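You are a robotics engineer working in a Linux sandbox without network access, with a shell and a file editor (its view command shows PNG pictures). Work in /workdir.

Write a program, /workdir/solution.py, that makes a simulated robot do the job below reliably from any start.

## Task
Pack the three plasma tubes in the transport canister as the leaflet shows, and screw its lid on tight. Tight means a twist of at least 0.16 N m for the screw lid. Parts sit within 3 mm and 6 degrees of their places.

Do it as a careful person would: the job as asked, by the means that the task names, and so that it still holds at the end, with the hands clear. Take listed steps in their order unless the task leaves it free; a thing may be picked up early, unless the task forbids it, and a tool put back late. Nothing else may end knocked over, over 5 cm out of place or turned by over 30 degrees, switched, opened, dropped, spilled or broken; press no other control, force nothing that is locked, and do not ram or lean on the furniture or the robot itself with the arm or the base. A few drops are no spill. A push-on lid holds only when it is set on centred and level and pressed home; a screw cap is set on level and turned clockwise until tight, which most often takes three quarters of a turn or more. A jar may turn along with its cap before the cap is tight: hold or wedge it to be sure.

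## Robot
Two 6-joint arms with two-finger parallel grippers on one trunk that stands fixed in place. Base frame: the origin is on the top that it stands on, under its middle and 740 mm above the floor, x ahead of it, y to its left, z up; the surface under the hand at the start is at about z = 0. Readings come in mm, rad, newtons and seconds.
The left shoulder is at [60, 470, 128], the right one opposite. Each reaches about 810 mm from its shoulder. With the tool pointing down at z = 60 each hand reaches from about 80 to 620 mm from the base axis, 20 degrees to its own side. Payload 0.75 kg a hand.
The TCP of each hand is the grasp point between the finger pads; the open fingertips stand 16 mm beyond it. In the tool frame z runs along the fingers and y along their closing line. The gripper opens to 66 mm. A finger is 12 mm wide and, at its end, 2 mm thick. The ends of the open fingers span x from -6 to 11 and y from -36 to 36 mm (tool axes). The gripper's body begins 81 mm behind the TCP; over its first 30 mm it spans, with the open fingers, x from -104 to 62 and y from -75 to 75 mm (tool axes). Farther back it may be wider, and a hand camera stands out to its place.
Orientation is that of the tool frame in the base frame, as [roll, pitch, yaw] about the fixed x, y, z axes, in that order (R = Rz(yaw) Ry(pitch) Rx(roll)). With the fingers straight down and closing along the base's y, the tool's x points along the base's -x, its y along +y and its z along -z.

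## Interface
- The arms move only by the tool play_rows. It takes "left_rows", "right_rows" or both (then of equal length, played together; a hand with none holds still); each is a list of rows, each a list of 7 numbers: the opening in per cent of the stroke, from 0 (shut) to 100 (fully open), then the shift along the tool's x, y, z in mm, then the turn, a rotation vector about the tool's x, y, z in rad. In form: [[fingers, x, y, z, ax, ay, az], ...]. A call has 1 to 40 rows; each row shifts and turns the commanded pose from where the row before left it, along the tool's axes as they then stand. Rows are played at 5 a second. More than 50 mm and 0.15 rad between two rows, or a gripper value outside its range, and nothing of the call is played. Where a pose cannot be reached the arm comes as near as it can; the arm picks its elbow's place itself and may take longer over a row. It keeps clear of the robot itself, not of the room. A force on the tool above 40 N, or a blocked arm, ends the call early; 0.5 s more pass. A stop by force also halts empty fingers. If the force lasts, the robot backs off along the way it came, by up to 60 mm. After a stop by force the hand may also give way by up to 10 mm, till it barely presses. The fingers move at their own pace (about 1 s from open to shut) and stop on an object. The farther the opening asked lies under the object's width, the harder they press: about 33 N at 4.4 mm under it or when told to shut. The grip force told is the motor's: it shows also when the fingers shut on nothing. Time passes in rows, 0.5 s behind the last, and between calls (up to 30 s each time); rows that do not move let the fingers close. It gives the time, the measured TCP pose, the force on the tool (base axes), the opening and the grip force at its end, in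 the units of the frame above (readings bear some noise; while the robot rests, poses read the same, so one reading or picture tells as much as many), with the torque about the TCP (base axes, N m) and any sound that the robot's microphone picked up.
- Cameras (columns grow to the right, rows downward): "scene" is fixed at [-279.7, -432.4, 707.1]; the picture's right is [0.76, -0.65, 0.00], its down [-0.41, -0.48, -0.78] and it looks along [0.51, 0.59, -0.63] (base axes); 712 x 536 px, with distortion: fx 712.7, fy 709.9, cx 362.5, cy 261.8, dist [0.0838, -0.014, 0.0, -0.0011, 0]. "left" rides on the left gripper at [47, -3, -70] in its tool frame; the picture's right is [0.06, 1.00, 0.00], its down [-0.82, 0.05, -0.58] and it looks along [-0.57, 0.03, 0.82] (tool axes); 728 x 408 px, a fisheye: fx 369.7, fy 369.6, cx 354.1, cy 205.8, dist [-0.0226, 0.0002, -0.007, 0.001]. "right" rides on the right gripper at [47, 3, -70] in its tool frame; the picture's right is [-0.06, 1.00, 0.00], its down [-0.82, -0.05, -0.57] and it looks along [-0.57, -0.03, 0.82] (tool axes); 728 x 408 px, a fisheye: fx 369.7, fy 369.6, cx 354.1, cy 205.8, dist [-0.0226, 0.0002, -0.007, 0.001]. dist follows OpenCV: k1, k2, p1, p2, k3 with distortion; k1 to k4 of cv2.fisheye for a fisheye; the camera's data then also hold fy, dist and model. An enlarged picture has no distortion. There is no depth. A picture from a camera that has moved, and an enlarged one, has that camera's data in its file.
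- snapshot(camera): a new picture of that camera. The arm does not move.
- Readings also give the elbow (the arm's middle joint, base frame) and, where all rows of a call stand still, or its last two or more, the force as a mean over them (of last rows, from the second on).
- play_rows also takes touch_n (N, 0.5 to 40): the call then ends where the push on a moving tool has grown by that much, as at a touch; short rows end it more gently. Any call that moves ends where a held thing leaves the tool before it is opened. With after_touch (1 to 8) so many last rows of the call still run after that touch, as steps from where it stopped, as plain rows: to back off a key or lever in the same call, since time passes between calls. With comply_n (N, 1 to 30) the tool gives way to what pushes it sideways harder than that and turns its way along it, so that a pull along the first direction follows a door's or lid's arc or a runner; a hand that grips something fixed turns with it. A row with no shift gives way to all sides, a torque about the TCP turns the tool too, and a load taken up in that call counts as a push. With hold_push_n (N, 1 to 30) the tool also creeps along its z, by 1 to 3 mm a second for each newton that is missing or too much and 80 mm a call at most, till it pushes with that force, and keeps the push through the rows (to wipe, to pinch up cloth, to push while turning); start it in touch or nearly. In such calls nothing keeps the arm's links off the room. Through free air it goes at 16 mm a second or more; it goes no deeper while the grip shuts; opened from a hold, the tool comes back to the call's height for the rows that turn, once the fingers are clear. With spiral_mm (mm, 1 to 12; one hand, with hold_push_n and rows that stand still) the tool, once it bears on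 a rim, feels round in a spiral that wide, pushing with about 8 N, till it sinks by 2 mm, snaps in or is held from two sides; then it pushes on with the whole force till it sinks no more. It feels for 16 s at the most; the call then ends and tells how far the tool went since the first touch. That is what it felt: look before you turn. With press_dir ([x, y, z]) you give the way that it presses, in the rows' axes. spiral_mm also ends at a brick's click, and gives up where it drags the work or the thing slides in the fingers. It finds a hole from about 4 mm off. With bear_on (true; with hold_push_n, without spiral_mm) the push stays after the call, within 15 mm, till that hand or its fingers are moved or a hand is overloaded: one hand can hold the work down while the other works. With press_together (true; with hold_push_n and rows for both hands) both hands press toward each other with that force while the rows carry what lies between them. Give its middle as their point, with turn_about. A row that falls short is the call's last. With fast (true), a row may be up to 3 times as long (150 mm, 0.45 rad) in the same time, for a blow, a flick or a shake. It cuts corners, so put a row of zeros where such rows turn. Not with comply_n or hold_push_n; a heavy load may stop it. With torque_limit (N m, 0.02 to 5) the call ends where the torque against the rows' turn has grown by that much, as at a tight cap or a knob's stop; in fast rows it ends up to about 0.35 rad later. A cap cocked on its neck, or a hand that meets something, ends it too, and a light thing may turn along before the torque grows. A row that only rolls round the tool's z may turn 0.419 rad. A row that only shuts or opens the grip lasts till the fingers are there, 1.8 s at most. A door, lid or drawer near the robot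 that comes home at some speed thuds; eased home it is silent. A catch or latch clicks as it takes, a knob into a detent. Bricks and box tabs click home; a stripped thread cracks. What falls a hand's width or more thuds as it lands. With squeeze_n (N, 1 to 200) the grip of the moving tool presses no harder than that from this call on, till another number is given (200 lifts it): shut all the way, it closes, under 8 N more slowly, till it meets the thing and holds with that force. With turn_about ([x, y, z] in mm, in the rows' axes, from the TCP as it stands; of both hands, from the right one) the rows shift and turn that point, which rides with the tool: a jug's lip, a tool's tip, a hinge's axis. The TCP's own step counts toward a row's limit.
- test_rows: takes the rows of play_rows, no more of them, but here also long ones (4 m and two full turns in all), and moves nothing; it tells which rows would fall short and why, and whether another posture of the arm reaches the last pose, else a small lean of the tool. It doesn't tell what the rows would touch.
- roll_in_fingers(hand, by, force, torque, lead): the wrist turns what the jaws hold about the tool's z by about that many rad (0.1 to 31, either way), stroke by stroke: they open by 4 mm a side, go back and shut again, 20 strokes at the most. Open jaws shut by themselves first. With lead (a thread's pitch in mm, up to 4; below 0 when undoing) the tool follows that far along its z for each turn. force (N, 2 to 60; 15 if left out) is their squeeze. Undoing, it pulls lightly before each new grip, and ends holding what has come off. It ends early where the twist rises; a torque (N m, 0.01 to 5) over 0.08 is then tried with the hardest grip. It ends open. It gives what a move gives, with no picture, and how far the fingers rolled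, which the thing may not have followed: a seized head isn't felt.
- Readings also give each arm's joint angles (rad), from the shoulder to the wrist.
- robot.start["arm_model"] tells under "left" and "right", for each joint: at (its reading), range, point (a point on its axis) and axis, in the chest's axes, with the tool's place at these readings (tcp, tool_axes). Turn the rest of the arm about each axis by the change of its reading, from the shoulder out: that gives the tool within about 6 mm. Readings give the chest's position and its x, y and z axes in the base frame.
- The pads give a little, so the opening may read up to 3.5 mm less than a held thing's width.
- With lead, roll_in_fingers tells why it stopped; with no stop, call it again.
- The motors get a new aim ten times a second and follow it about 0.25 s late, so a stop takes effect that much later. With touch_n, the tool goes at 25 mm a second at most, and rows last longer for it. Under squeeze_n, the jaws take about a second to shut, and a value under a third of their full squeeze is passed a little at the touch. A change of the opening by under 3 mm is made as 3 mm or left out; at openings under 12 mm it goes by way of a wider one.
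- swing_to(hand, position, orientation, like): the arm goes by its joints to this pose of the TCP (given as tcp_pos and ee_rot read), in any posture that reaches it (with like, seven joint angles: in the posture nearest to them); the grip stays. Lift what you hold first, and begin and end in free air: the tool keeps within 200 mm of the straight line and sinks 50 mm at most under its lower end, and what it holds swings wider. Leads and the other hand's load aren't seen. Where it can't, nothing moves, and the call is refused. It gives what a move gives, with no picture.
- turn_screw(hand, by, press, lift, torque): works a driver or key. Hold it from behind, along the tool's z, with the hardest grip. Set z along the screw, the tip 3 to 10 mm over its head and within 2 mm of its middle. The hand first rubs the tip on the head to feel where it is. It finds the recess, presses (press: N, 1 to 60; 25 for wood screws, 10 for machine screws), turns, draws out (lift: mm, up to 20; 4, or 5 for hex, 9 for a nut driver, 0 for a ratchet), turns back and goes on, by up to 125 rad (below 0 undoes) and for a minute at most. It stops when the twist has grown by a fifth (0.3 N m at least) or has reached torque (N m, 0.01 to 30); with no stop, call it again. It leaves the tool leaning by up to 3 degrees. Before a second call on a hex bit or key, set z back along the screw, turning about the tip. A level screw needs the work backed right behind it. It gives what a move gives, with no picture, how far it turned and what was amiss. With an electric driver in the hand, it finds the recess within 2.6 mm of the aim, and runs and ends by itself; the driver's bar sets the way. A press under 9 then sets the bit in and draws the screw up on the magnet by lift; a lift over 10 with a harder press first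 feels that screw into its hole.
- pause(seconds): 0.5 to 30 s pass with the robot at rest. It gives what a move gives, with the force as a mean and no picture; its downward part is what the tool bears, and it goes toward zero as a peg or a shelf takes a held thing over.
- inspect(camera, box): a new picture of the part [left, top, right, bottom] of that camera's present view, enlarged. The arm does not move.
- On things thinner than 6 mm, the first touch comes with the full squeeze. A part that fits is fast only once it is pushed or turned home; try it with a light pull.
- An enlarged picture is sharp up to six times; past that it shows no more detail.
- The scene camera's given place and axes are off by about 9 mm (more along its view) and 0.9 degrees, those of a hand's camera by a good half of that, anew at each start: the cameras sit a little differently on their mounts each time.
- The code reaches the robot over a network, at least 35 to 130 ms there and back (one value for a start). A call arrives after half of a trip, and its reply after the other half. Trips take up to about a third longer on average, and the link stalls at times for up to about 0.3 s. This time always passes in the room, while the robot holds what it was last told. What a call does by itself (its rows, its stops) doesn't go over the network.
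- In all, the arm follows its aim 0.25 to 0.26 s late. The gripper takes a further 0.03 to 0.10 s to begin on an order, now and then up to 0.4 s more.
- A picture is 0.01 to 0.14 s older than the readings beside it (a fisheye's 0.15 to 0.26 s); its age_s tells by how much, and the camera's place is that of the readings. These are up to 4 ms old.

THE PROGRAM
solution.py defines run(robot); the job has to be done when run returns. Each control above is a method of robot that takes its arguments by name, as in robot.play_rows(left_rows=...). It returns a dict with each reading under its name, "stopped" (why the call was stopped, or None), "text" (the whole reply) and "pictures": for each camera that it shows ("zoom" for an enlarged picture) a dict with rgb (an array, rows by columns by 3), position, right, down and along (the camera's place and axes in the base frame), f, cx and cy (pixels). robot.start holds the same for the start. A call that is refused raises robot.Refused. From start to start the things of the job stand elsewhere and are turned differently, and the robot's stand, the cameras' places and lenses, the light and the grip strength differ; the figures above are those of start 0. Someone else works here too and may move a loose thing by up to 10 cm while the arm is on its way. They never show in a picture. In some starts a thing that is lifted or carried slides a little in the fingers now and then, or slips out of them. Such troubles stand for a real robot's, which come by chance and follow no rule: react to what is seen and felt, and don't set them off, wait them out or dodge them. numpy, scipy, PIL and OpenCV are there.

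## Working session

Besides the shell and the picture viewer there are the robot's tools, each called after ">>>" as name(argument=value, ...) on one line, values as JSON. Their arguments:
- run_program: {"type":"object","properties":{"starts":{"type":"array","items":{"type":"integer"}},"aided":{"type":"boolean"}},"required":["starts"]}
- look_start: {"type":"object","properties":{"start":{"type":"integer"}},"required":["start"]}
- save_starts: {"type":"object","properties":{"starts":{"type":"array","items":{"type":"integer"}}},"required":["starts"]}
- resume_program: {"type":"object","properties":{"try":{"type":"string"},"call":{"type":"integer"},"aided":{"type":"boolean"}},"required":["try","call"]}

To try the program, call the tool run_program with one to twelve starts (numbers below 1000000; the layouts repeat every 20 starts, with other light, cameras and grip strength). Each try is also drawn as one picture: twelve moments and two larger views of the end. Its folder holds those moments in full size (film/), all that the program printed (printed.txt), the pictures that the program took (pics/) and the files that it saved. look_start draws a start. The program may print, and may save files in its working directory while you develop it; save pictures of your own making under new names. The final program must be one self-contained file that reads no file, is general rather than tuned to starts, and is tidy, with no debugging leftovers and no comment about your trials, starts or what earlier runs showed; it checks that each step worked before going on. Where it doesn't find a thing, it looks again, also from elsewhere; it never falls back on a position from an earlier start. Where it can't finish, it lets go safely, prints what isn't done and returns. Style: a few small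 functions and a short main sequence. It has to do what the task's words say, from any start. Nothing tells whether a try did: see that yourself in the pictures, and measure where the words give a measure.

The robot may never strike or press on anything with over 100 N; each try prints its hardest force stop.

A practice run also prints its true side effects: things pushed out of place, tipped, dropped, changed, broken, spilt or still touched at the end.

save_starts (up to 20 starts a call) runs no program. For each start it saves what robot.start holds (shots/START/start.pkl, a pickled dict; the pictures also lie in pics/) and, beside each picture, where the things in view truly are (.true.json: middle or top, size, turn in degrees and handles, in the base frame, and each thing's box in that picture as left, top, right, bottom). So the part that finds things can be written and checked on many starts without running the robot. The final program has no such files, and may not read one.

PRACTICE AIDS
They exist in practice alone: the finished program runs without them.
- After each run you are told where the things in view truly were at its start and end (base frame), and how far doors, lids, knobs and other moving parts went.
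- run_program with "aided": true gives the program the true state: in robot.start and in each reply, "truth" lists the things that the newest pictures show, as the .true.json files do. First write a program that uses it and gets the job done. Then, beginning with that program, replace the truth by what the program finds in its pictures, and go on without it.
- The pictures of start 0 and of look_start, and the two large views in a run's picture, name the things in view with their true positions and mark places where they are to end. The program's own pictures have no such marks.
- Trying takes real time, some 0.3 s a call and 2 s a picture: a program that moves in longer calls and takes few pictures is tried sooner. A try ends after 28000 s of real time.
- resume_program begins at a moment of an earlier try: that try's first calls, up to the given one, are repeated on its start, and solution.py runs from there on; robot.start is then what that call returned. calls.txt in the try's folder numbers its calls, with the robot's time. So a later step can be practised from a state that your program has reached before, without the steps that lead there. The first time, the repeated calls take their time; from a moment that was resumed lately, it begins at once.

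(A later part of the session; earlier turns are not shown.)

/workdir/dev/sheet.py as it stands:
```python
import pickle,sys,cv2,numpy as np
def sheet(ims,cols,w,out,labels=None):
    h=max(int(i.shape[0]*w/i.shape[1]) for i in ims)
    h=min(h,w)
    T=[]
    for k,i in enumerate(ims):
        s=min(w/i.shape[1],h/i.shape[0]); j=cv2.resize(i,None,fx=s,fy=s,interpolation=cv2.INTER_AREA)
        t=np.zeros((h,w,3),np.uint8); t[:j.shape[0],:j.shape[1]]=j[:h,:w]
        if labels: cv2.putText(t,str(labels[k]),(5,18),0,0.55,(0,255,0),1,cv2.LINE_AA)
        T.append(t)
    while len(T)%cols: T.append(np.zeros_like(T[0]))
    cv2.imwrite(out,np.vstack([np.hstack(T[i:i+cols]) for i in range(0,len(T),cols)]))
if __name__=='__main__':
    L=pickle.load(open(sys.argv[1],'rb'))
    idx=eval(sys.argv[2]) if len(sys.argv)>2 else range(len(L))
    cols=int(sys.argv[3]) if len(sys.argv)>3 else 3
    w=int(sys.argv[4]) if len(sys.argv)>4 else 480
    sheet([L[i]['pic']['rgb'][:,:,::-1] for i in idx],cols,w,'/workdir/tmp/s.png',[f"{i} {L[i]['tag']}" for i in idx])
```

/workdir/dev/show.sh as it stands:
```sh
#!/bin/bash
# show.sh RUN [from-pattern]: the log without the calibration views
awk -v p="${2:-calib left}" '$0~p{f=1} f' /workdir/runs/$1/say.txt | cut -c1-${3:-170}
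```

```bash
cd /workdir; dev/show.sh 041_start25 'STEP foam' 200 | head -50; echo; dev/show.sh 041_start14 'STEP pad' 200 | grep -n -B6 -A6 STOPPED
```

```text
[102 p33 t212] STEP foam insert pack
[106 p34 t222]   see foam insert [169.9 280.8  26. ] ax[-0.01  0.    1.  ] 0.88 1.00  T[173.0, 279.0, 25.0] t0 y34.0
[111 p34 t232]   gripped left foam insert gap 38.50 cost 0.23 bend 1 off [-0.59 -0.36 -0.25] q [ 1.05 -0.27  2.48 -0.01  0.91  0.88]
[116 p35 t242]   load [ 3.  -0.2 29.5] ax[-0.01  0.01 -1.  ] 0.87 0.79 gap 33.80
[117 p36 t242]   see canister [112.7 -28.2  30.5] ax[-0.  0.  1.] 0.93 1.00  T[112.0, -29.0, 31.0] t0 y-83.0
[125 p36 t256]   hover [-0.23 -0.9   9.34]
[127 p36 t259]   lowered [ 1.81  0.65 -2.43] [0.9, -2.7, 4.4]
[128 p36 t262]   hover [-0.62  0.45 27.79]
[132 p36 t270]   lowered [-0.26 -0.37  2.87] [0.7, -2.1, 8.8]
[138 p37 t281]   see canister [106.2 -27.8  31.3] ax[0. 0. 1.] 0.90 0.59  T[106.0, -29.0, 31.0] t0 y-78.0
[140 p39 t281]   holes 14.00
[143 p40 t292]   see canister [105.9 -30.7  30.6] ax[-0.   -0.01  1.  ] 0.88 0.53  T[106.0, -29.0, 31.0] t0 y-78.0
[145 p42 t292]   holes 38.00
[148 p43 t305]   see canister [106.2 -27.3  31.1] ax[ 0. -0.  1.] 0.79 0.59  T[106.0, -29.0, 31.0] t0 y-78.0
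[150 p45 t305]   holes 96.00
[153 p46 t319]   see canister [105.4 -31.2  32. ] ax[-0.01 -0.02  1.  ] 0.92 0.55  T[106.0, -29.0, 31.0] t0 y-78.0
[155 p48 t319]   holes 114.00
[155 p48 t319]   excess foam insert None T[113.0, -30.0, 80.0] t25 y48.0
[155 p48 t319] PRINT the foam insert is not in the canister; trying again
[160 p50 t333]   see foam insert [191.8 239.9  39.1] ax[0.08 0.99 0.08] 0.54 1.00  T[113.0, -30.0, 80.0] t25 y48.0
[162 p51 t339]   see foam insert [160.2 -91.9  24.4] ax[ 0.19 -0.98  0.05] 0.01 0.93 FLIP T[113.0, -30.0, 80.0] t25 y48.0
[164 p52 t342]   see foam insert [112.3 -27.8  82.6] ax[ 0.4  -0.07  0.91] 0.83 1.00  T[113.0, -30.0, 80.0] t25 y48.0
[168 p53 t354]   see foam insert [113.2 -31.5  81.3] ax[ 0.4  -0.08  0.91] 0.90 1.00  T[113.0, -30.0, 80.0] t25 y48.0
[174 p53 t365]   gripped right foam insert gap 38.20 cost 0.42 bend 1 off [ 1.28  0.15 -3.62] q [1.23 0.36 1.56 0.46 1.3  1.13]
[179 p54 t373]   load [ 4.  -0.9 28.7] ax[-0.01  0.04 -1.  ] 0.88 0.79 gap 33.80
[180 p55 t373]   see canister [105.9 -31.   29.9] ax[0.01 0.01 1.  ] 0.94 1.00  T[106.0, -29.0, 31.0] t0 y-78.0
[187 p55 t386]   hover [-0.77  0.01  9.17]
[189 p55 t389]   lowered [-0.12 -0.66 -2.02] [-1.2, -1.6, 3.8]
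[190 p55 t392]   hover [ 0.86 -0.44 23.4 ]
[193 p55 t397]   lowered [-0.48 -0.06 -2.  ] [0.0, 1.0, 3.9]
[199 p56 t411]   see canister [108.9 -26.9  32.3] ax[0.   0.01 1.  ] 0.91 0.57  T[108.0, -29.0, 31.0] t0 y-78.0
[201 p58 t411]   holes 92.00
[201 p58 t411]   excess foam insert -1.12 T[108.0, -28.0, 45.0] t0 y61.0
[201 p58 t411] STEP tube pack
[204 p59 t419]   see tube [110.6 109.4  50.3] ax[0.01 0.01 1.  ] 0.86 1.00  T[112.0, 108.0, 51.0] t0 y-96.0
[209 p59 t428]   gripped left tube gap 14.80 cost 0.35 bend 1 off [-0.22 -0.89 -2.6 ] q [1.43 0.12 1.89 0.01 1.11 1.18]
[213 p59 t437] DROP at [113.56  77.72 169.67]
[214 p59 t439] TEXT ['heard: thud']
[215 p59 t441] PRINT the tube has left the fingers; trying again
[220 p61 t450]   see tube [111.3  78.6  50.5] ax[ 0.02 -0.01  1.  ] 0.94 1.00  T[113.0, 76.0, 51.0] t0 y-96.0
[223 p62 t458]   see tube [113.6  78.   49. ] ax[-0.03 -0.02  1.  ] 0.78 1.00  T[113.0, 76.0, 51.0] t0 y-96.0
[226 p62 t464]   gripped left tube gap 14.80 cost 0.55 bend 1 off [ 0.5  -0.33 -1.91] q [ 1.45  0.22  1.76  0.01  1.15 -0.64]
[232 p63 t474]   load [ 3.8 -0.2 38.8] ax[ 0.01  0.01 -1.  ] 0.70 0.71 gap 14.80
[233 p64 t474]   see canister [109.7 -28.3  31.5] ax[-0.01  0.03  1.  ] 0.81 0.57  T[108.0, -29.0, 31.0] t0 y-78.0
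[234 p65 t474]   holes 90.00
[243 p65 t489]   hover [ 0.97 -0.42 34.32]
[247 p65 t497]   lowered [-0.54 -0.32  0.44] [-0.1, -2.0, 3.8]
[252 p66 t506]   see canister [108.7 -28.2  30.8] ax[0.01 0.01 1.  ] 0.86 0.65  T[108.0, -29.0, 31.0] t0 y-78.0
[253 p67 t506]   excess tube -0.39 T[108.0, -17.0, 61.0] t0 y-112.0
[253 p67 t506] STEP tube pack
```

View /workdir/runs/041_start20/film.png

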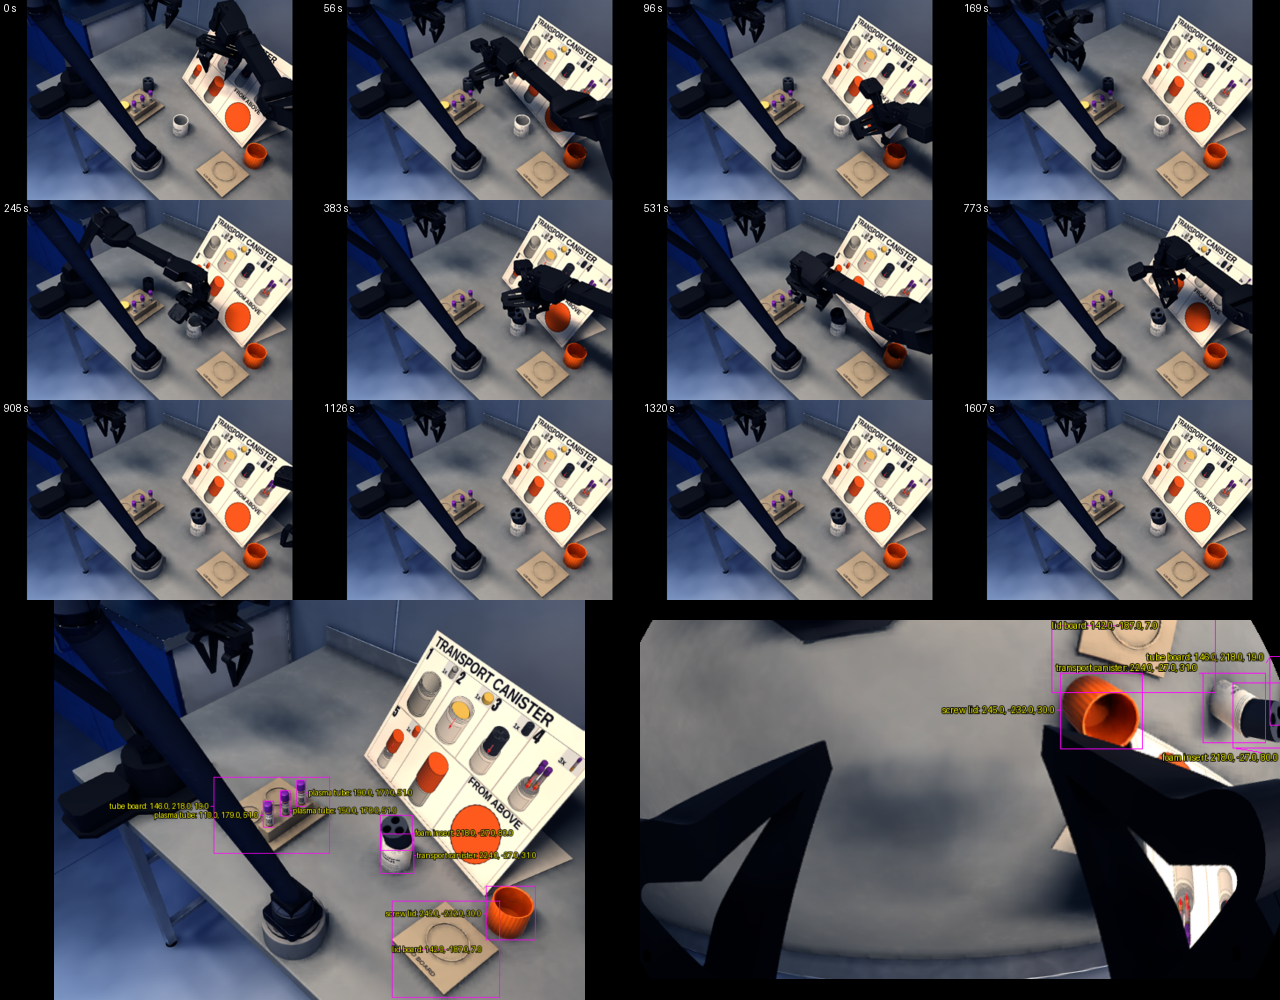

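```bash
cd /workdir; for r in runs/03[3-9]_* runs/04[01]_*; do [ -f $r/say.txt ] && awk -v r=$(basename $r) '/STEP foam/{f=1} /STEP tube/{f=0} f&&/gripped.*foam/{g=$5" gap"$9} f&&/ load /{sub(/.*load/,""); l=$0} f&&/lowered/{sub(/.*lowered/,""); s=s $0} f&&/excess/{sub(/.*insert/,""); print r, g, "|", substr(l,1,42), "|", s, "|", $0; s=""}' $r/say.txt; done | cut -c1-250
```

```text
033_start60 left gap34.00 |  [ 3.4 -0.1 28. ] ax[-0.01  0.01 -1.  ] 0. |  [ 0.14 -0.35  1.35] [0.2, -2.6, 5.9] |  0.22 T[180.0, 16.0, 45.0] t0 y105.0
033_start61 left gap37.20 |  [ 3.1 -0.1 29.9] ax[-0.  0. -1.] 1.00 0.8 |  [-0.6   0.57  0.7 ] [1.2, -3.2, 5.2] |  0.75 T[171.0, -17.0, 45.0] t0 y151.0
033_start62 left gap37.00 |  [ 3.2 -0.1 29.7] ax[ 0.    0.01 -1.  ] 1. |  [ 0.74 -0.42  1.64] [1.0, -3.1, 5.8] |  2.33 T[99.0, -45.0, 45.0] t0 y-90.0
033_start63 left gap37.40 |  [ 4.9  0.1 29. ] ax[ 0.01 -0.   -1.  ] 0. |  [ 0.07 -0.53  0.16] [0.7, -3.0, 4.5] |  0.87 T[117.0, -17.0, 45.0] t0 y11.0
033_start64 left gap36.40 |  [ 3.9  0.1 28.3] ax[-0.01 -0.   -1.  ] 0. |  [ 0.15  0.45 -1.13] [0.3, -0.5, 3.6] |  1.12 T[138.0, 3.0, 45.0] t0 y-105.0
033_start65 left gap36.00 |  [ 4.1 -0.2 28.2] ax[-0.01  0.   -1.  ] 0. |  [-0.12 -0.94  0.21] [0.4, -2.5, 3.9] |  0.96 T[112.0, -30.0, 45.0] t0 y0.0
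033_start67 left gap37.20 |  [-4.6  0.2 24.9] ax[ 0.45 -0.   -0.89] 0. |  [-0.02 22.45 -9.21] [-0.3, -17.7, 16.9] |  -4.69 T[103.0, 19.0, 28.0] t75 y-173.0
033_start68 left gap36.20 |  [ 3.8  0.  27.9] ax[-0.01 -0.   -1.  ] 0. |  [ 0.49 -0.26 -0.48] [0.3, -1.4, 5.2] |  -1.97 T[162.0, 31.0, 45.0] t0 y150.0
033_start73 left gap35.40 |  [ 2.7 -0.6 29.4] ax[ 0.    0.03 -1.  ] 1. |  [0.14 0.32 0.66] [0.8, -2.7, 5.3] |  0.19 T[164.0, 27.0, 45.0] t0 y-61.0
033_start74 left gap37.50 |  [ 3.6  0.2 28.3] ax[-0. -0. -1.] 0.75 0.7 |  [-0.64  0.88 -1.  ] [0.5, 1.7, 3.7] |  -0.35 T[139.0, 35.0, 45.0] t0 y-61.0
033_start76 left gap38.80 |  [ 3.6 -0.  29.9] ax[-0. -0. -1.] 1.00 0.7 |  [-0.03 -0.88 -0.42] [0.5, -3.3, 4.6] |  0.86 T[140.0, 1.0, 45.0] t0 y-89.0
033_start78 left gap38.90 |  [ 3.6  0.1 30.3] ax[ 0. -0. -1.] 0.99 0.8 |  [-0.36 -0.45 -0.6 ] [1.0, -1.9, 4.8] |  1.46 T[159.0, 28.0, 45.0] t0 y-31.0
036_start67 left gap38.80 |  [ 3.4  0.  29.5] ax[ 0.01  0.   -1.  ] 0. |  [-0.57 -0.44 -1.92] [-0.1, -2.3, 5.6] [ 0.5   0.36 -1.83] [0.8, -4.9, 3.4] |  -0.47 T[143.0, -37.0, 45.0] t0 y-106.0
036_start82 left gap37.20 |  [ 2.8 -0.1 29.3] ax[-0.01  0.   -1.  ] 0. |  [ 0.68 -0.63  0.55] [1.4, -4.2, 4.9] [-0.41  0.18 -0.11] [-0.4, -3.2, 5.6] |  0.12 T[102.0, -35.0, 45.0] t0 y-59.0
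036_start85 left gap39.30 |  [ 3.7 -0.  28.5] ax[-0.  0. -1.] 1.00 0.8 |  [ 0.4   0.43 -0.06] [0.4, -2.3, 5.1] [ 0.01  2.06 -0.59] [-0.7, -0.3, 4.1] |  -1.38 T[115.0, -28.0, 45.0] t0 y44.0
038_start67 left gap38.20 |  [ 2.6  0.  28.4] ax[-0. -0. -1.] 0.54 0.8 |  [-0.13  0.03  0.72] [0.8, -16.5, 1.4] [-0.28  0.1  -1.13] [-0.3, -4.3, 4.0] |  -0.28 T[143.0, -39.0, 45.0] t0 y-105.0
038_start80 left gap37.10 |  [ 2.9 -0.  28.9] ax[-0.01  0.   -1.  ] 1. |  [-0.11 -0.55  0.36] [0.5, -1.6, 5.1] [ 0.51 -0.42  0.57] [-0.3, -1.9, 5.0] |  -0.35 T[178.0, 17.0, 45.0] t0 y119.0
038_start85 left gap39.10 |  [ 3.8  0.  28.2] ax[-0.  0. -1.] 0.99 0.8 |  [ 0.06 -0.96  1.83] [-0.1, 2.5, 3.0] [-0.31 -0.36  1.07] [-0.5, -2.5, 5.0] |  0.40 T[115.0, -30.0, 45.0] t0 y44.0
038_start86 left gap39.20 |  [ 3.3 -0.3 28.1] ax[-0.01  0.02 -1.  ] 0. |  [-0.89 -0.34  0.98] [1.5, -10.2, -1.6] [-0.38  0.54 -0.25] [0.3, -1.9, 4.1] |  -1.67 T[121.0, -39.0, 45.0] t0 y-30.0
038_start87 left gap38.40 |  [ 1.8  0.3 26.3] ax[-0.05  0.03 -1.  ] 0. |  [-0.85 -0.39 -0.51] [0.4, -3.0, 5.7] [-1.21 -1.11 -2.48] [-1.1, 5.4, 2.3] |  0.57 T[142.0, -38.0, 45.0] t0 y-106.0
038_start89 left gap36.40 |  [ 3.9 -0.  28.4] ax[ 0. -0. -1.] 1.00 0.8 |  [ 0.31 -0.99 -0.22] [-0.4, -2.4, 4.6] [ 0.43 -0.06  0.15] [0.4, -2.1, 3.8] |  -1.24 T[191.0, -27.0, 45.0] t0 y75.0
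038_start90 left gap34.00 |  [ 2.1  0.1 28.1] ax[-0. -0. -1.] 0.86 0.7 |  [-0.25  0.06 -1.69] [0.3, -4.2, 3.7] [ 0.18 -0.54 -0.14] [-0.2, -0.6, 4.2] |  -0.33 T[183.0, 4.0, 45.0] t0 y106.0
038_start91 left gap38.60 |  [ 3.2 -0.2 28.1] ax[ 0.01 -0.   -1.  ] 0. |  [ 0.59 -0.09 -1.2 ] [-0.2, -3.3, 4.7] [-1.74  0.41 -2.63] [0.0, -3.3, 4.5] |  -0.26 T[110.0, 39.0, 45.0] t0 y105.0
038_start92 left gap38.40 |  [ 2.4  0.3 27.3] ax[-0.01 -0.01 -1.  ] 0. |  [ 0.05  0.24 -0.12] [0.9, -5.0, 5.3] [ 0.78 -0.91 -0.32] [1.6, -3.1, 5.3] |  -0.32 T[181.0, -31.0, 45.0] t0 y-45.0
038_start95 left gap38.70 |  [ 2.7  0.4 25.6] ax[-0.02 -0.02 -1.  ] 0. |  [-0.17  0.55 -0.13] [0.4, -0.4, 2.9] [ 0.09  0.87 -2.15] [0.1, -0.4, 2.8] |  -0.71 T[140.0, -28.0, 45.0] t0 y-15.0
038_start97 left gap36.40 |  [ 3.2 -0.1 29.4] ax[ 0.01 -0.   -1.  ] 0. |  [-0.18 -0.29  0.32] [-0.1, -4.6, 5.7] [-0.67  0.34  0.37] [1.5, -3.3, 4.2] |  0.41 T[202.0, -28.0, 45.0] t0 y180.0
038_start99 left gap38.70 |  [ 3.3  0.1 28. ] ax[-0.    0.01 -1.  ] 0. |  [ 0.39 -0.23 -0.08] [1.1, -0.6, 4.9] [ 0.74 -0.81 -0.99] [0.9, -1.5, 5.7] |  0.16 T[131.0, 26.0, 45.0] t0 y120.0
040_start1 left gap36.10 |  [ 2.2 -0.1 28.2] ax[-0.    0.01 -1.  ] 0. |  [-0.49 -0.22 -0.77] [1.4, -3.3, 5.2] [-0.54  0.38  0.37] [0.0, -3.2, 5.6] |  -0.09 T[174.0, -17.0, 45.0] t0 y-165.0
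040_start10 left gap36.80 |  [ 4.1 -0.  27.7] ax[-0.01  0.   -1.  ] 0. |  [-0.46 -0.24 -0.25] [0.7, -1.8, 3.9] [ 1.49  0.79 -0.79] [0.6, -2.3, 3.6] |  -0.05 T[182.0, 6.0, 45.0] t0 y106.0
040_start14 left gap35.30 |  [ 3.   0.1 28. ] ax[-0.01  0.   -1.  ] 0. |  [ 0.35  0.45 -2.18] [0.3, 1.4, 2.7] [ 0.06 -0.09 -1.33] [0.3, -1.4, 4.7] |  0.36 T[140.0, 32.0, 45.0] t0 y-31.0
040_start16 left gap39.00 |  [ 4.7  0.2 38.6] ax[ 0.03 -0.01 -1.  ] 0. |  [ 1.01 -0.   -3.1 ] [-0.4, 5.2, 1.7] [ 0.79 -0.47 -2.67] [1.4, -4.2, 4.6] |  -0.71 T[139.0, 0.0, 45.0] t0 y-27.0
040_start18 left gap37.10 |  [ 3.8  0.  29. ] ax[ 0.01  0.   -1.  ] 1. |  [-0.05 -0.23 -1.94] [-0.2, -1.9, 5.7] [ 0.68 -0.65 -0.68] [0.1, -2.1, 4.7] |  -1.28 T[140.0, 31.0, 45.0] t0 y-61.0
040_start19 left gap37.80 |  [ 3.7 -0.1 28. ] ax[-0.01  0.01 -1.  ] 0. |  [ 0.59  0.23 -1.23] [4.3, -13.7, 1.1] [ 0.06  0.39 -2.07] [-0.3, -1.5, 4.6] |  -0.17 T[137.0, 26.0, 45.0] t0 y120.0
040_start20 left gap37.10 |  [ 2.1 -0.  27.2] ax[-0.01  0.01 -1.  ] 1. |  [-0.66 -0.61 -2.5 ] [1.5, -2.0, 5.5] [ 1.11 -0.94 -3.21] [-0.4, 1.8, 3.5] |  0.42 T[184.0, 17.0, 45.0] t0 y104.0
040_start22 left gap38.20 |  [ 1.5 -0.1 28.2] ax[ 0.01  0.01 -1.  ] 1. |  [0.28 0.45 0.11] [1.2, -4.5, 4.6] [-0.35  0.61 -1.68] [-1.1, 9.3, 0.4] |  -0.01 T[107.0, -38.0, 45.0] t0 y-57.0
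040_start25 left gap37.10 |  [ 2.5 -0.1 29.7] ax[-0.  0. -1.] 0.86 0.7 |  [-0.38  0.17 -0.32] [1.0, -2.5, 4.4] [0.43 0.71 0.17] [-0.2, -3.0, 4.8] |  0.10 T[115.0, -28.0, 45.0] t0 y45.0
040_start3 left gap38.10 |  [ 4.   0.  28.1] ax[ 0.02  0.01 -1.  ] 0. |  [-0.18 -0.21  2.17] [0.2, 1.1, 4.1] [0.54 0.33 0.58] [-1.1, -2.6, 4.2] |  -0.29 T[113.0, -12.0, 45.0] t0 y-32.0
040_start8 left gap37.80 |  [ 3.3  0.1 29.4] ax[-0.  0. -1.] 0.92 0.8 |  [ 0.11  0.26 -0.49] [0.5, -0.1, 4.4] [ 0.27 -0.43  0.72] [1.1, -2.5, 4.6] |  -0.06 T[161.0, 31.0, 45.0] t0 y150.0
041_start1 left gap35.60 |  [ 3.1 -0.2 28.6] ax[-0.  0. -1.] 1.00 0.8 |  [0.43 0.3  0.71] [-0.1, -1.9, 5.5] [-0.27  0.15  1.14] [1.5, -2.8, 4.6] |  -0.20 T[169.0, -17.0, 45.0] t0 y151.0
041_start10 left gap36.80 |  [ 2.6  0.  33.8] ax[-0.  0. -1.] 0.57 0.8 |  [-1.12 -0.74 -0.1 ] [-0.4, -1.2, 4.1] [ 0.26 -0.22  1.01] [0.7, -1.9, 5.0] |  0.43 T[181.0, 3.0, 45.0] t0 y106.0
041_start14 left gap39.10 |  [ 2.2 -0.1 29.1] ax[ 0.  0. -1.] 0.62 0.8 |  [ 1.04  0.28 -0.78] [0.4, -1.9, 4.3] [ 0.25  0.33 -1.39] [1.0, -1.9, 4.9] |  0.32 T[140.0, 31.0, 45.0] t0 y-75.0
041_start16 left gap36.00 |  [ 3.8 -0.  28.4] ax[-0.  0. -1.] 0.95 0.7 |  [-0.57 -0.48  0.26] [0.6, -2.6, 4.7] [ 0.29 -0.77 -0.4 ] [-0.1, -2.1, 4.6] |  -0.46 T[143.0, 0.0, 45.0] t0 y-89.0
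041_start18 left gap38.20 |  [ 2.9  0.  29.2] ax[ 0.01 -0.   -1.  ] 1. |  [-0.08 -1.12  0.16] [-1.0, -2.3, 5.1] [ 0.79 -2.07  2.63] [1.8, -2.9, 5.0] |  0.67 T[140.0, 31.0, 45.0] t0 y-60.0
041_start19 left gap37.10 |  [ 4.1  0.1 28.1] ax[-0.   -0.01 -1.  ] 0. |  [-0.24  1.06 -1.78] [0.2, -3.2, 3.6] [ 0.28  0.12 -0.9 ] [0.0, 0.1, 3.7] |  -0.15 T[137.0, 26.0, 45.0] t0 y136.0
041_start20 left gap38.10 |  [ 3.3  0.  27.7] ax[-0.02  0.   -1.  ] 1. |  [ 0.54 -0.75  2.64] [2.4, -14.3, 1.4] [ 0.21 -1.36  3.05] [0.3, -3.6, 9.0] |  22.87 T[218.0, -27.0, 80.0] t20 y114.0
041_start22 left gap38.20 |  [ 3.1  0.  28.4] ax[ 0.01 -0.   -1.  ] 0. |  [-0.01 -0.01 -1.08] [5.2, -22.9, 2.3] [-1.28  0.2  -1.79] [-0.4, -1.9, 4.9] |  -1.36 T[103.0, -36.0, 45.0] t0 y-61.0
041_start24 left gap37.20 |  [ 4.   0.1 28.3] ax[-0.01 -0.   -1.  ] 0. |  |  None T[134.0, 11.0, 80.0] t42 y-114.0
041_start24 left gap36.80 |  [ 4.8 -0.8 29. ] ax[-0.02  0.05 -1.  ] 0. |  [-0.18  0.2   1.12] [5.5, -17.9, 0.2] [-0.77  0.07  0.11] [0.8, -0.9, 3.9] |  -0.63 T[139.0, 3.0, 45.0] t0 y-46.0
041_start25 left gap38.50 |  [ 3.  -0.2 29.5] ax[-0.01  0.01 -1.  ] 0. |  [ 1.81  0.65 -2.43] [0.9, -2.7, 4.4] [-0.26 -0.37  2.87] [0.7, -2.1, 8.8] |  None T[113.0, -30.0, 80.0] t25 y48.0
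041_start25 right gap38.20 |  [ 4.  -0.9 28.7] ax[-0.01  0.04 -1.  ] 0. |  [-0.12 -0.66 -2.02] [-1.2, -1.6, 3.8] [-0.48 -0.06 -2.  ] [0.0, 1.0, 3.9] |  -1.12 T[108.0, -28.0, 45.0] t0 y61.0
041_start3 left gap38.10 |  [ 3.7 -0.  27.5] ax[ 0.01  0.02 -1.  ] 0. |  [-0.06 -0.44  0.18] [0.5, -1.4, 5.0] [0.37 0.34 0.52] [-1.1, -2.4, 4.1] |  0.12 T[115.0, -16.0, 45.0] t0 y-31.0
041_start8 left gap37.60 |  [ 2.8  0.1 27.6] ax[-0.  0. -1.] 0.91 0.8 |  [-0.24  0.42 -0.28] [-0.6, -1.2, 4.8] [ 0.41  0.82 -0.61] [0.6, -2.4, 4.8] |  -0.60 T[160.0, 32.0, 45.0] t0 y150.0
```

```bash
cd /workdir; cat dev/mv.py; python3 dev/mv.py 041_start20 161 178; python3 dev/mv.py 041_start25 116 137; cat dev/multi.py
```

```text
import sys,pickle,numpy as np
np.set_printoptions(precision=2, suppress=True, linewidth=200)
M=pickle.load(open(f'/workdir/runs/{sys.argv[1]}/moves.pkl','rb')); a,b=int(sys.argv[2]),int(sys.argv[3])
for m in M:
    if a<=m['n']<=b: print(m['n'],m['arm'][0],m['at'].round(1),'gap',m['gap'],'F',m['F'],'T',m['T'],*(['q',m['q']] if len(sys.argv)>4 else []))
163 l [200.1 -16.2 170.2] gap 33.7 F [-2.3, 15.4, -4.3] T [0.08, 0.09, 0.03]
164 l [201.  -15.7 129.4] gap 33.7 F [-0.5, -2.6, 4.6] T [0.3, 0.05, 0.03]
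165 l [201.8 -15.9 119.3] gap 33.7 F [0.9, -2.3, 4.6] T [0.25, 0.12, 0.04]
166 l [202.1 -15.7 119.7] gap 33.7 F [2.5, -18.6, 0.9] T [0.29, -0.02, 0.06]
167 l [200.6 -15.7 119.7] gap 33.7 F [2.7, -15.9, 0.9] T [0.15, -0.09, 0.01]
168 l [201.8 -15.4 120. ] gap 33.7 F [1.2, -10.3, -2.8] T [-0.15, 0.07, -0.07]
169 l [203.  -16.2 115.3] gap 33.7 F [0.4, -1.7, 4.9] T [0.27, 0.12, 0.08]
170 l [202.1 -16.  113.5] gap 33.7 F [2.4, -14.3, 1.4] T [0.15, -0.05, -0.02]
171 l [212.6 -18.7 108.5] gap 33.7 F [-6.9, 17.2, -2.2] T [-0.28, -0.2, 0.02]
172 l [211.3 -18.1 101.2] gap 33.7 F [-3.5, 9.7, 4.1] T [-0.26, -0.08, 0.03]
173 l [211.7 -19.5  94. ] gap 33.7 F [0.2, -2.8, 9.4] T [0.26, 0.0, -0.05]
174 l [212.1 -19.4  84.8] gap 33.7 F [0.3, -3.6, 9.0] T [0.26, 0.01, -0.05]
175 l [212.8 -18.3  79.6] gap 58.8 F [-1.4, 2.0, 2.5] T [-0.22, -0.23, -0.02]
176 l [214.5 -18.7 108.1] gap 58.8 F [-0.2, -1.0, -6.8] T [-0.22, -0.16, 0.04]
177 l [215.4 -18.7 144.5] gap 58.8 F [-1.1, 0.6, -7.1] T [-0.26, -0.14, 0.02]
178 l [247.3  27.3 148.9] gap 58.8 F [8.8, -14.3, 2.6] T [0.28, 0.09, -0.13]
118 l [132.7 -27.8 175.4] gap 33.8 F [-4.2, 18.8, -6.7] T [-0.31, -0.14, 0.09]
119 l [129.4 -29.2 134.2] gap 33.8 F [-0.4, 0.1, 4.2] T [0.31, -0.01, -0.05]
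120 l [130.7 -28.3 124.6] gap 33.8 F [5.4, -19.7, 1.6] T [0.27, 0.0, -0.06]
121 l [130.4 -27.8 124.3] gap 33.8 F [0.5, -0.2, 4.0] T [0.37, 0.04, -0.08]
122 l [130.5 -27.8 122.8] gap 33.8 F [1.5, -3.5, 4.9] T [0.33, 0.03, -0.09]
123 l [130.3 -28.3 124.6] gap 33.8 F [-3.6, 16.4, -4.1] T [-0.29, -0.08, 0.09]
124 l [129.7 -29.6 124.6] gap 33.8 F [4.0, -16.5, 1.9] T [0.3, -0.03, -0.13]
125 l [129.1 -29.1 123.8] gap 33.8 F [5.1, -15.9, 1.4] T [0.11, 0.0, -0.08]
126 l [128.2 -28.6 119.8] gap 33.8 F [5.1, -18.6, 2.7] T [0.32, 0.05, -0.1]
127 l [131.2 -27.5 112. ] gap 33.8 F [0.9, -2.7, 4.4] T [0.28, 0.14, -0.08]
128 l [117.4 -27.7 111.5] gap 33.8 F [2.6, -16.4, 2.1] T [0.32, 0.17, 0.03]
129 l [121.  -28.2 107.3] gap 34.2 F [1.8, -3.8, 9.3] T [0.3, -0.03, -0.06]
130 l [119.5 -27.9  99.7] gap 34.9 F [2.5, -4.8, 6.8] T [0.26, 0.06, -0.01]
131 l [118.4 -28.3  92.6] gap 34.9 F [1.3, -1.7, 9.5] T [0.22, -0.07, -0.03]
132 l [117.8 -28.5  86.5] gap 34.2 F [0.7, -2.1, 8.8] T [0.29, 0.07, -0.06]
133 l [117.8 -28.3  86.3] gap 59.0 F [0.1, -2.1, 1.2] T [0.33, -0.02, -0.01]
134 l [116.5 -27.3 109.5] gap 59.0 F [1.3, -0.9, -6.6] T [-0.35, 0.02, -0.05]
135 l [116.2 -27.3 139.9] gap 59.0 F [-0.1, -0.2, -6.4] T [-0.33, -0.05, -0.04]
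136 l [ 90.5  21.9 148.2] gap 59.0 F [0.2, -12.6, 2.3] T [0.35, -0.1, 0.03]
137 l [ 90.1  22.2 148.1] gap 65.9 F [-0.3, -13.0, 1.8] T [0.32, -0.05, 0.02]
import sys; sys.path.insert(0,'/workdir/dev')
import lg
from sheet import sheet
ims=[];lab=[]
for a in sys.argv[3:]:
    run,idx=a.split(':'); import glob; run=glob.glob(f'/workdir/runs/{run.replace("_","_start")}')[0].split('/')[-1]; L=lg.load(run)
    for i in map(int,idx.split(',')):
        e=L[i]; e['fits']=sorted(e['fits'][-5:],key=lambda f:f[1])[-1:] if len(e['fits'])==5 else e['fits'][-1:]
        ims.append(lg.draw(e)); lab.append(f"{run} {i} "+" ".join(f"{s:.2f}" for _,s in e['fits']))
sheet(ims,int(sys.argv[1]),int(sys.argv[2]),'/workdir/tmp/s.png',lab)
```

```bash
cd /workdir; cat dev/main_ease.py; ls runs | tail -90 | tr '\n' ' '; echo; grep -n -B8 -A5 SHORT runs/041_start14/say.txt | cut -c1-330; grep -c SHORT runs/038_*/say.txt runs/04[01]_*/say.txt | grep -v ':0'
```

```text
def run(robot):
    bench = Bench(robot)
    arm = bench.left
    bench.park(bench.right)
    rng = np.random.default_rng(1)
    out = []
    for place, yaw in ([145, -40], 0.3), ([140, 200], 0.0):
        home = pose([*place, 190], downward(yaw))
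        bench.travel(arm, home)
        for trial in range(60):
            size = (30, 10, 3)[trial % 3]
            mode = (trial // 3) % 2
            goal = shifted(home, rng.uniform(-1, 1, 3) * size) if size == 30 else shifted(arm.pose(), unit(rng.normal(size=3)) * size)
            q0, a0, q = arm.q.copy(), arm.aim.copy(), arm.joints(goal)
            moving = np.abs(q - q0) > 0.001
            aim = np.where(moving, q + np.where(q > q0, arm.lead[1], arm.lead[0]), arm.aim)
            n = int(norm((goal - arm.pose())[:3, 3]) / 25) + 1
            ts = np.arange(1, n + 1) / n
            if mode:
                ts = np.r_[ts[:-1], 1 - np.array([0.55, 0.25, 0.1, 0.03, 0]) / n]
            arm.play([row for t in ts for row in arm.rows_to(a0 + t * (aim - a0))])
            out.append(np.r_[place[1], size, mode, q0, a0, arm.q, aim])
    np.save('ease.npy', out)
029_start44 029_start45 029_start47 029_start58 030_start44 031_start44 032_start46 032_start49 032_start50 032_start51 032_start52 032_start53 032_start54 032_start55 032_start57 032_start59 032_start64 032_start78 033_start60 033_start61 033_start62 033_start63 033_start64 033_start65 033_start67 033_start68 033_start73 033_start74 033_start76 033_start78 034_start61 034_start67 035_start67 035_start80 035_start82 035_start85 035_start86 035_start89 035_start90 035_start91 035_start92 035_start95 035_start97 035_start99 036_start67 036_start82 036_start85 037_start67 038_start67 038_start80 038_start85 038_start86 038_start87 038_start89 038_start90 038_start91 038_start92 038_start95 038_start97 038_start99 039_start80 039_start82 039_start85 039_start89 039_start90 039_start95 040_start1 040_start10 040_start14 040_start16 040_start18 040_start19 040_start20 040_start22 040_start24 040_start25 040_start3 040_start8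 041_start1 041_start10 041_start14 041_start16 041_start18 041_start19 041_start20 041_start22 041_start24 041_start25 041_start3 041_start8 
41-[106 p34 t241]   gripped left pad gap 43.10 cost 1.42 bend 1 off [-0.06 -0.28 -1.38] q [ 1.88 -0.11  2.48  0.05  0.8   1.35]
42-[111 p35 t250]   load [ 3.3  0.1 13.2] ax[ 0.01 -0.   -1.  ] 0.99 0.81 gap 43.10
43-[112 p36 t250]   see canister [144.1  35.2  30.3] ax[-0.    0.01  1.  ] 0.96 1.00  T[141.0, 33.0, 31.0] t0 y-87.0
44-[119 p36 t263]   hover [-0.11 -0.48  7.9 ]
45-[120 p36 t265]   lowered [ 0.39 -0.02 -0.08] [0.2, -1.4, 4.7]
46-[126 p37 t274]   see canister [143.6  35.7  29.8] ax[-0.  0.  1.] 0.97 1.00  T[142.0, 33.0, 31.0] t0 y-87.0
47-[127 p38 t274]   excess pad 1.00 T[142.0, 33.0, 12.0] t0 y-150.0
48-[127 p38 t274] STEP foam insert pack
49:[130 p38 t283] SHORT ["left hand out of reach, approached as far as the arm can: row 2 (row 2: the arm would meet the robot's body; short by 4.0 mm and 0.0 rad)"]
50-[131 p38 t285] PRINT the left arm was stopped; trying again
51-[136 p39 t293]   see foam insert [171.  375.3  26.8] ax[-0.    0.01  1.  ] 0.92 1.00  T[168.0, 372.0, 25.0] t0 y-3.0
52-[140 p39 t301]   gripped left foam insert gap 39.10 cost 1.70 bend 1 off [ 0.85  1.19 -0.97] q [ 0.68 -0.55  2.69  0.06  1.02 -0.42]
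53-[145 p40 t312]   load [ 2.2 -0.1 29.1] ax[ 0.  0. -1.] 0.62 0.82 gap 34.10
54-[146 p41 t312]   see canister [144.9  36.2  29.5] ax[-0.01 -0.    1.  ] 0.98 1.00  T[142.0, 33.0, 31.0] t0 y-87.0
runs/040_start14/say.txt:1
runs/041_start14/say.txt:1
```

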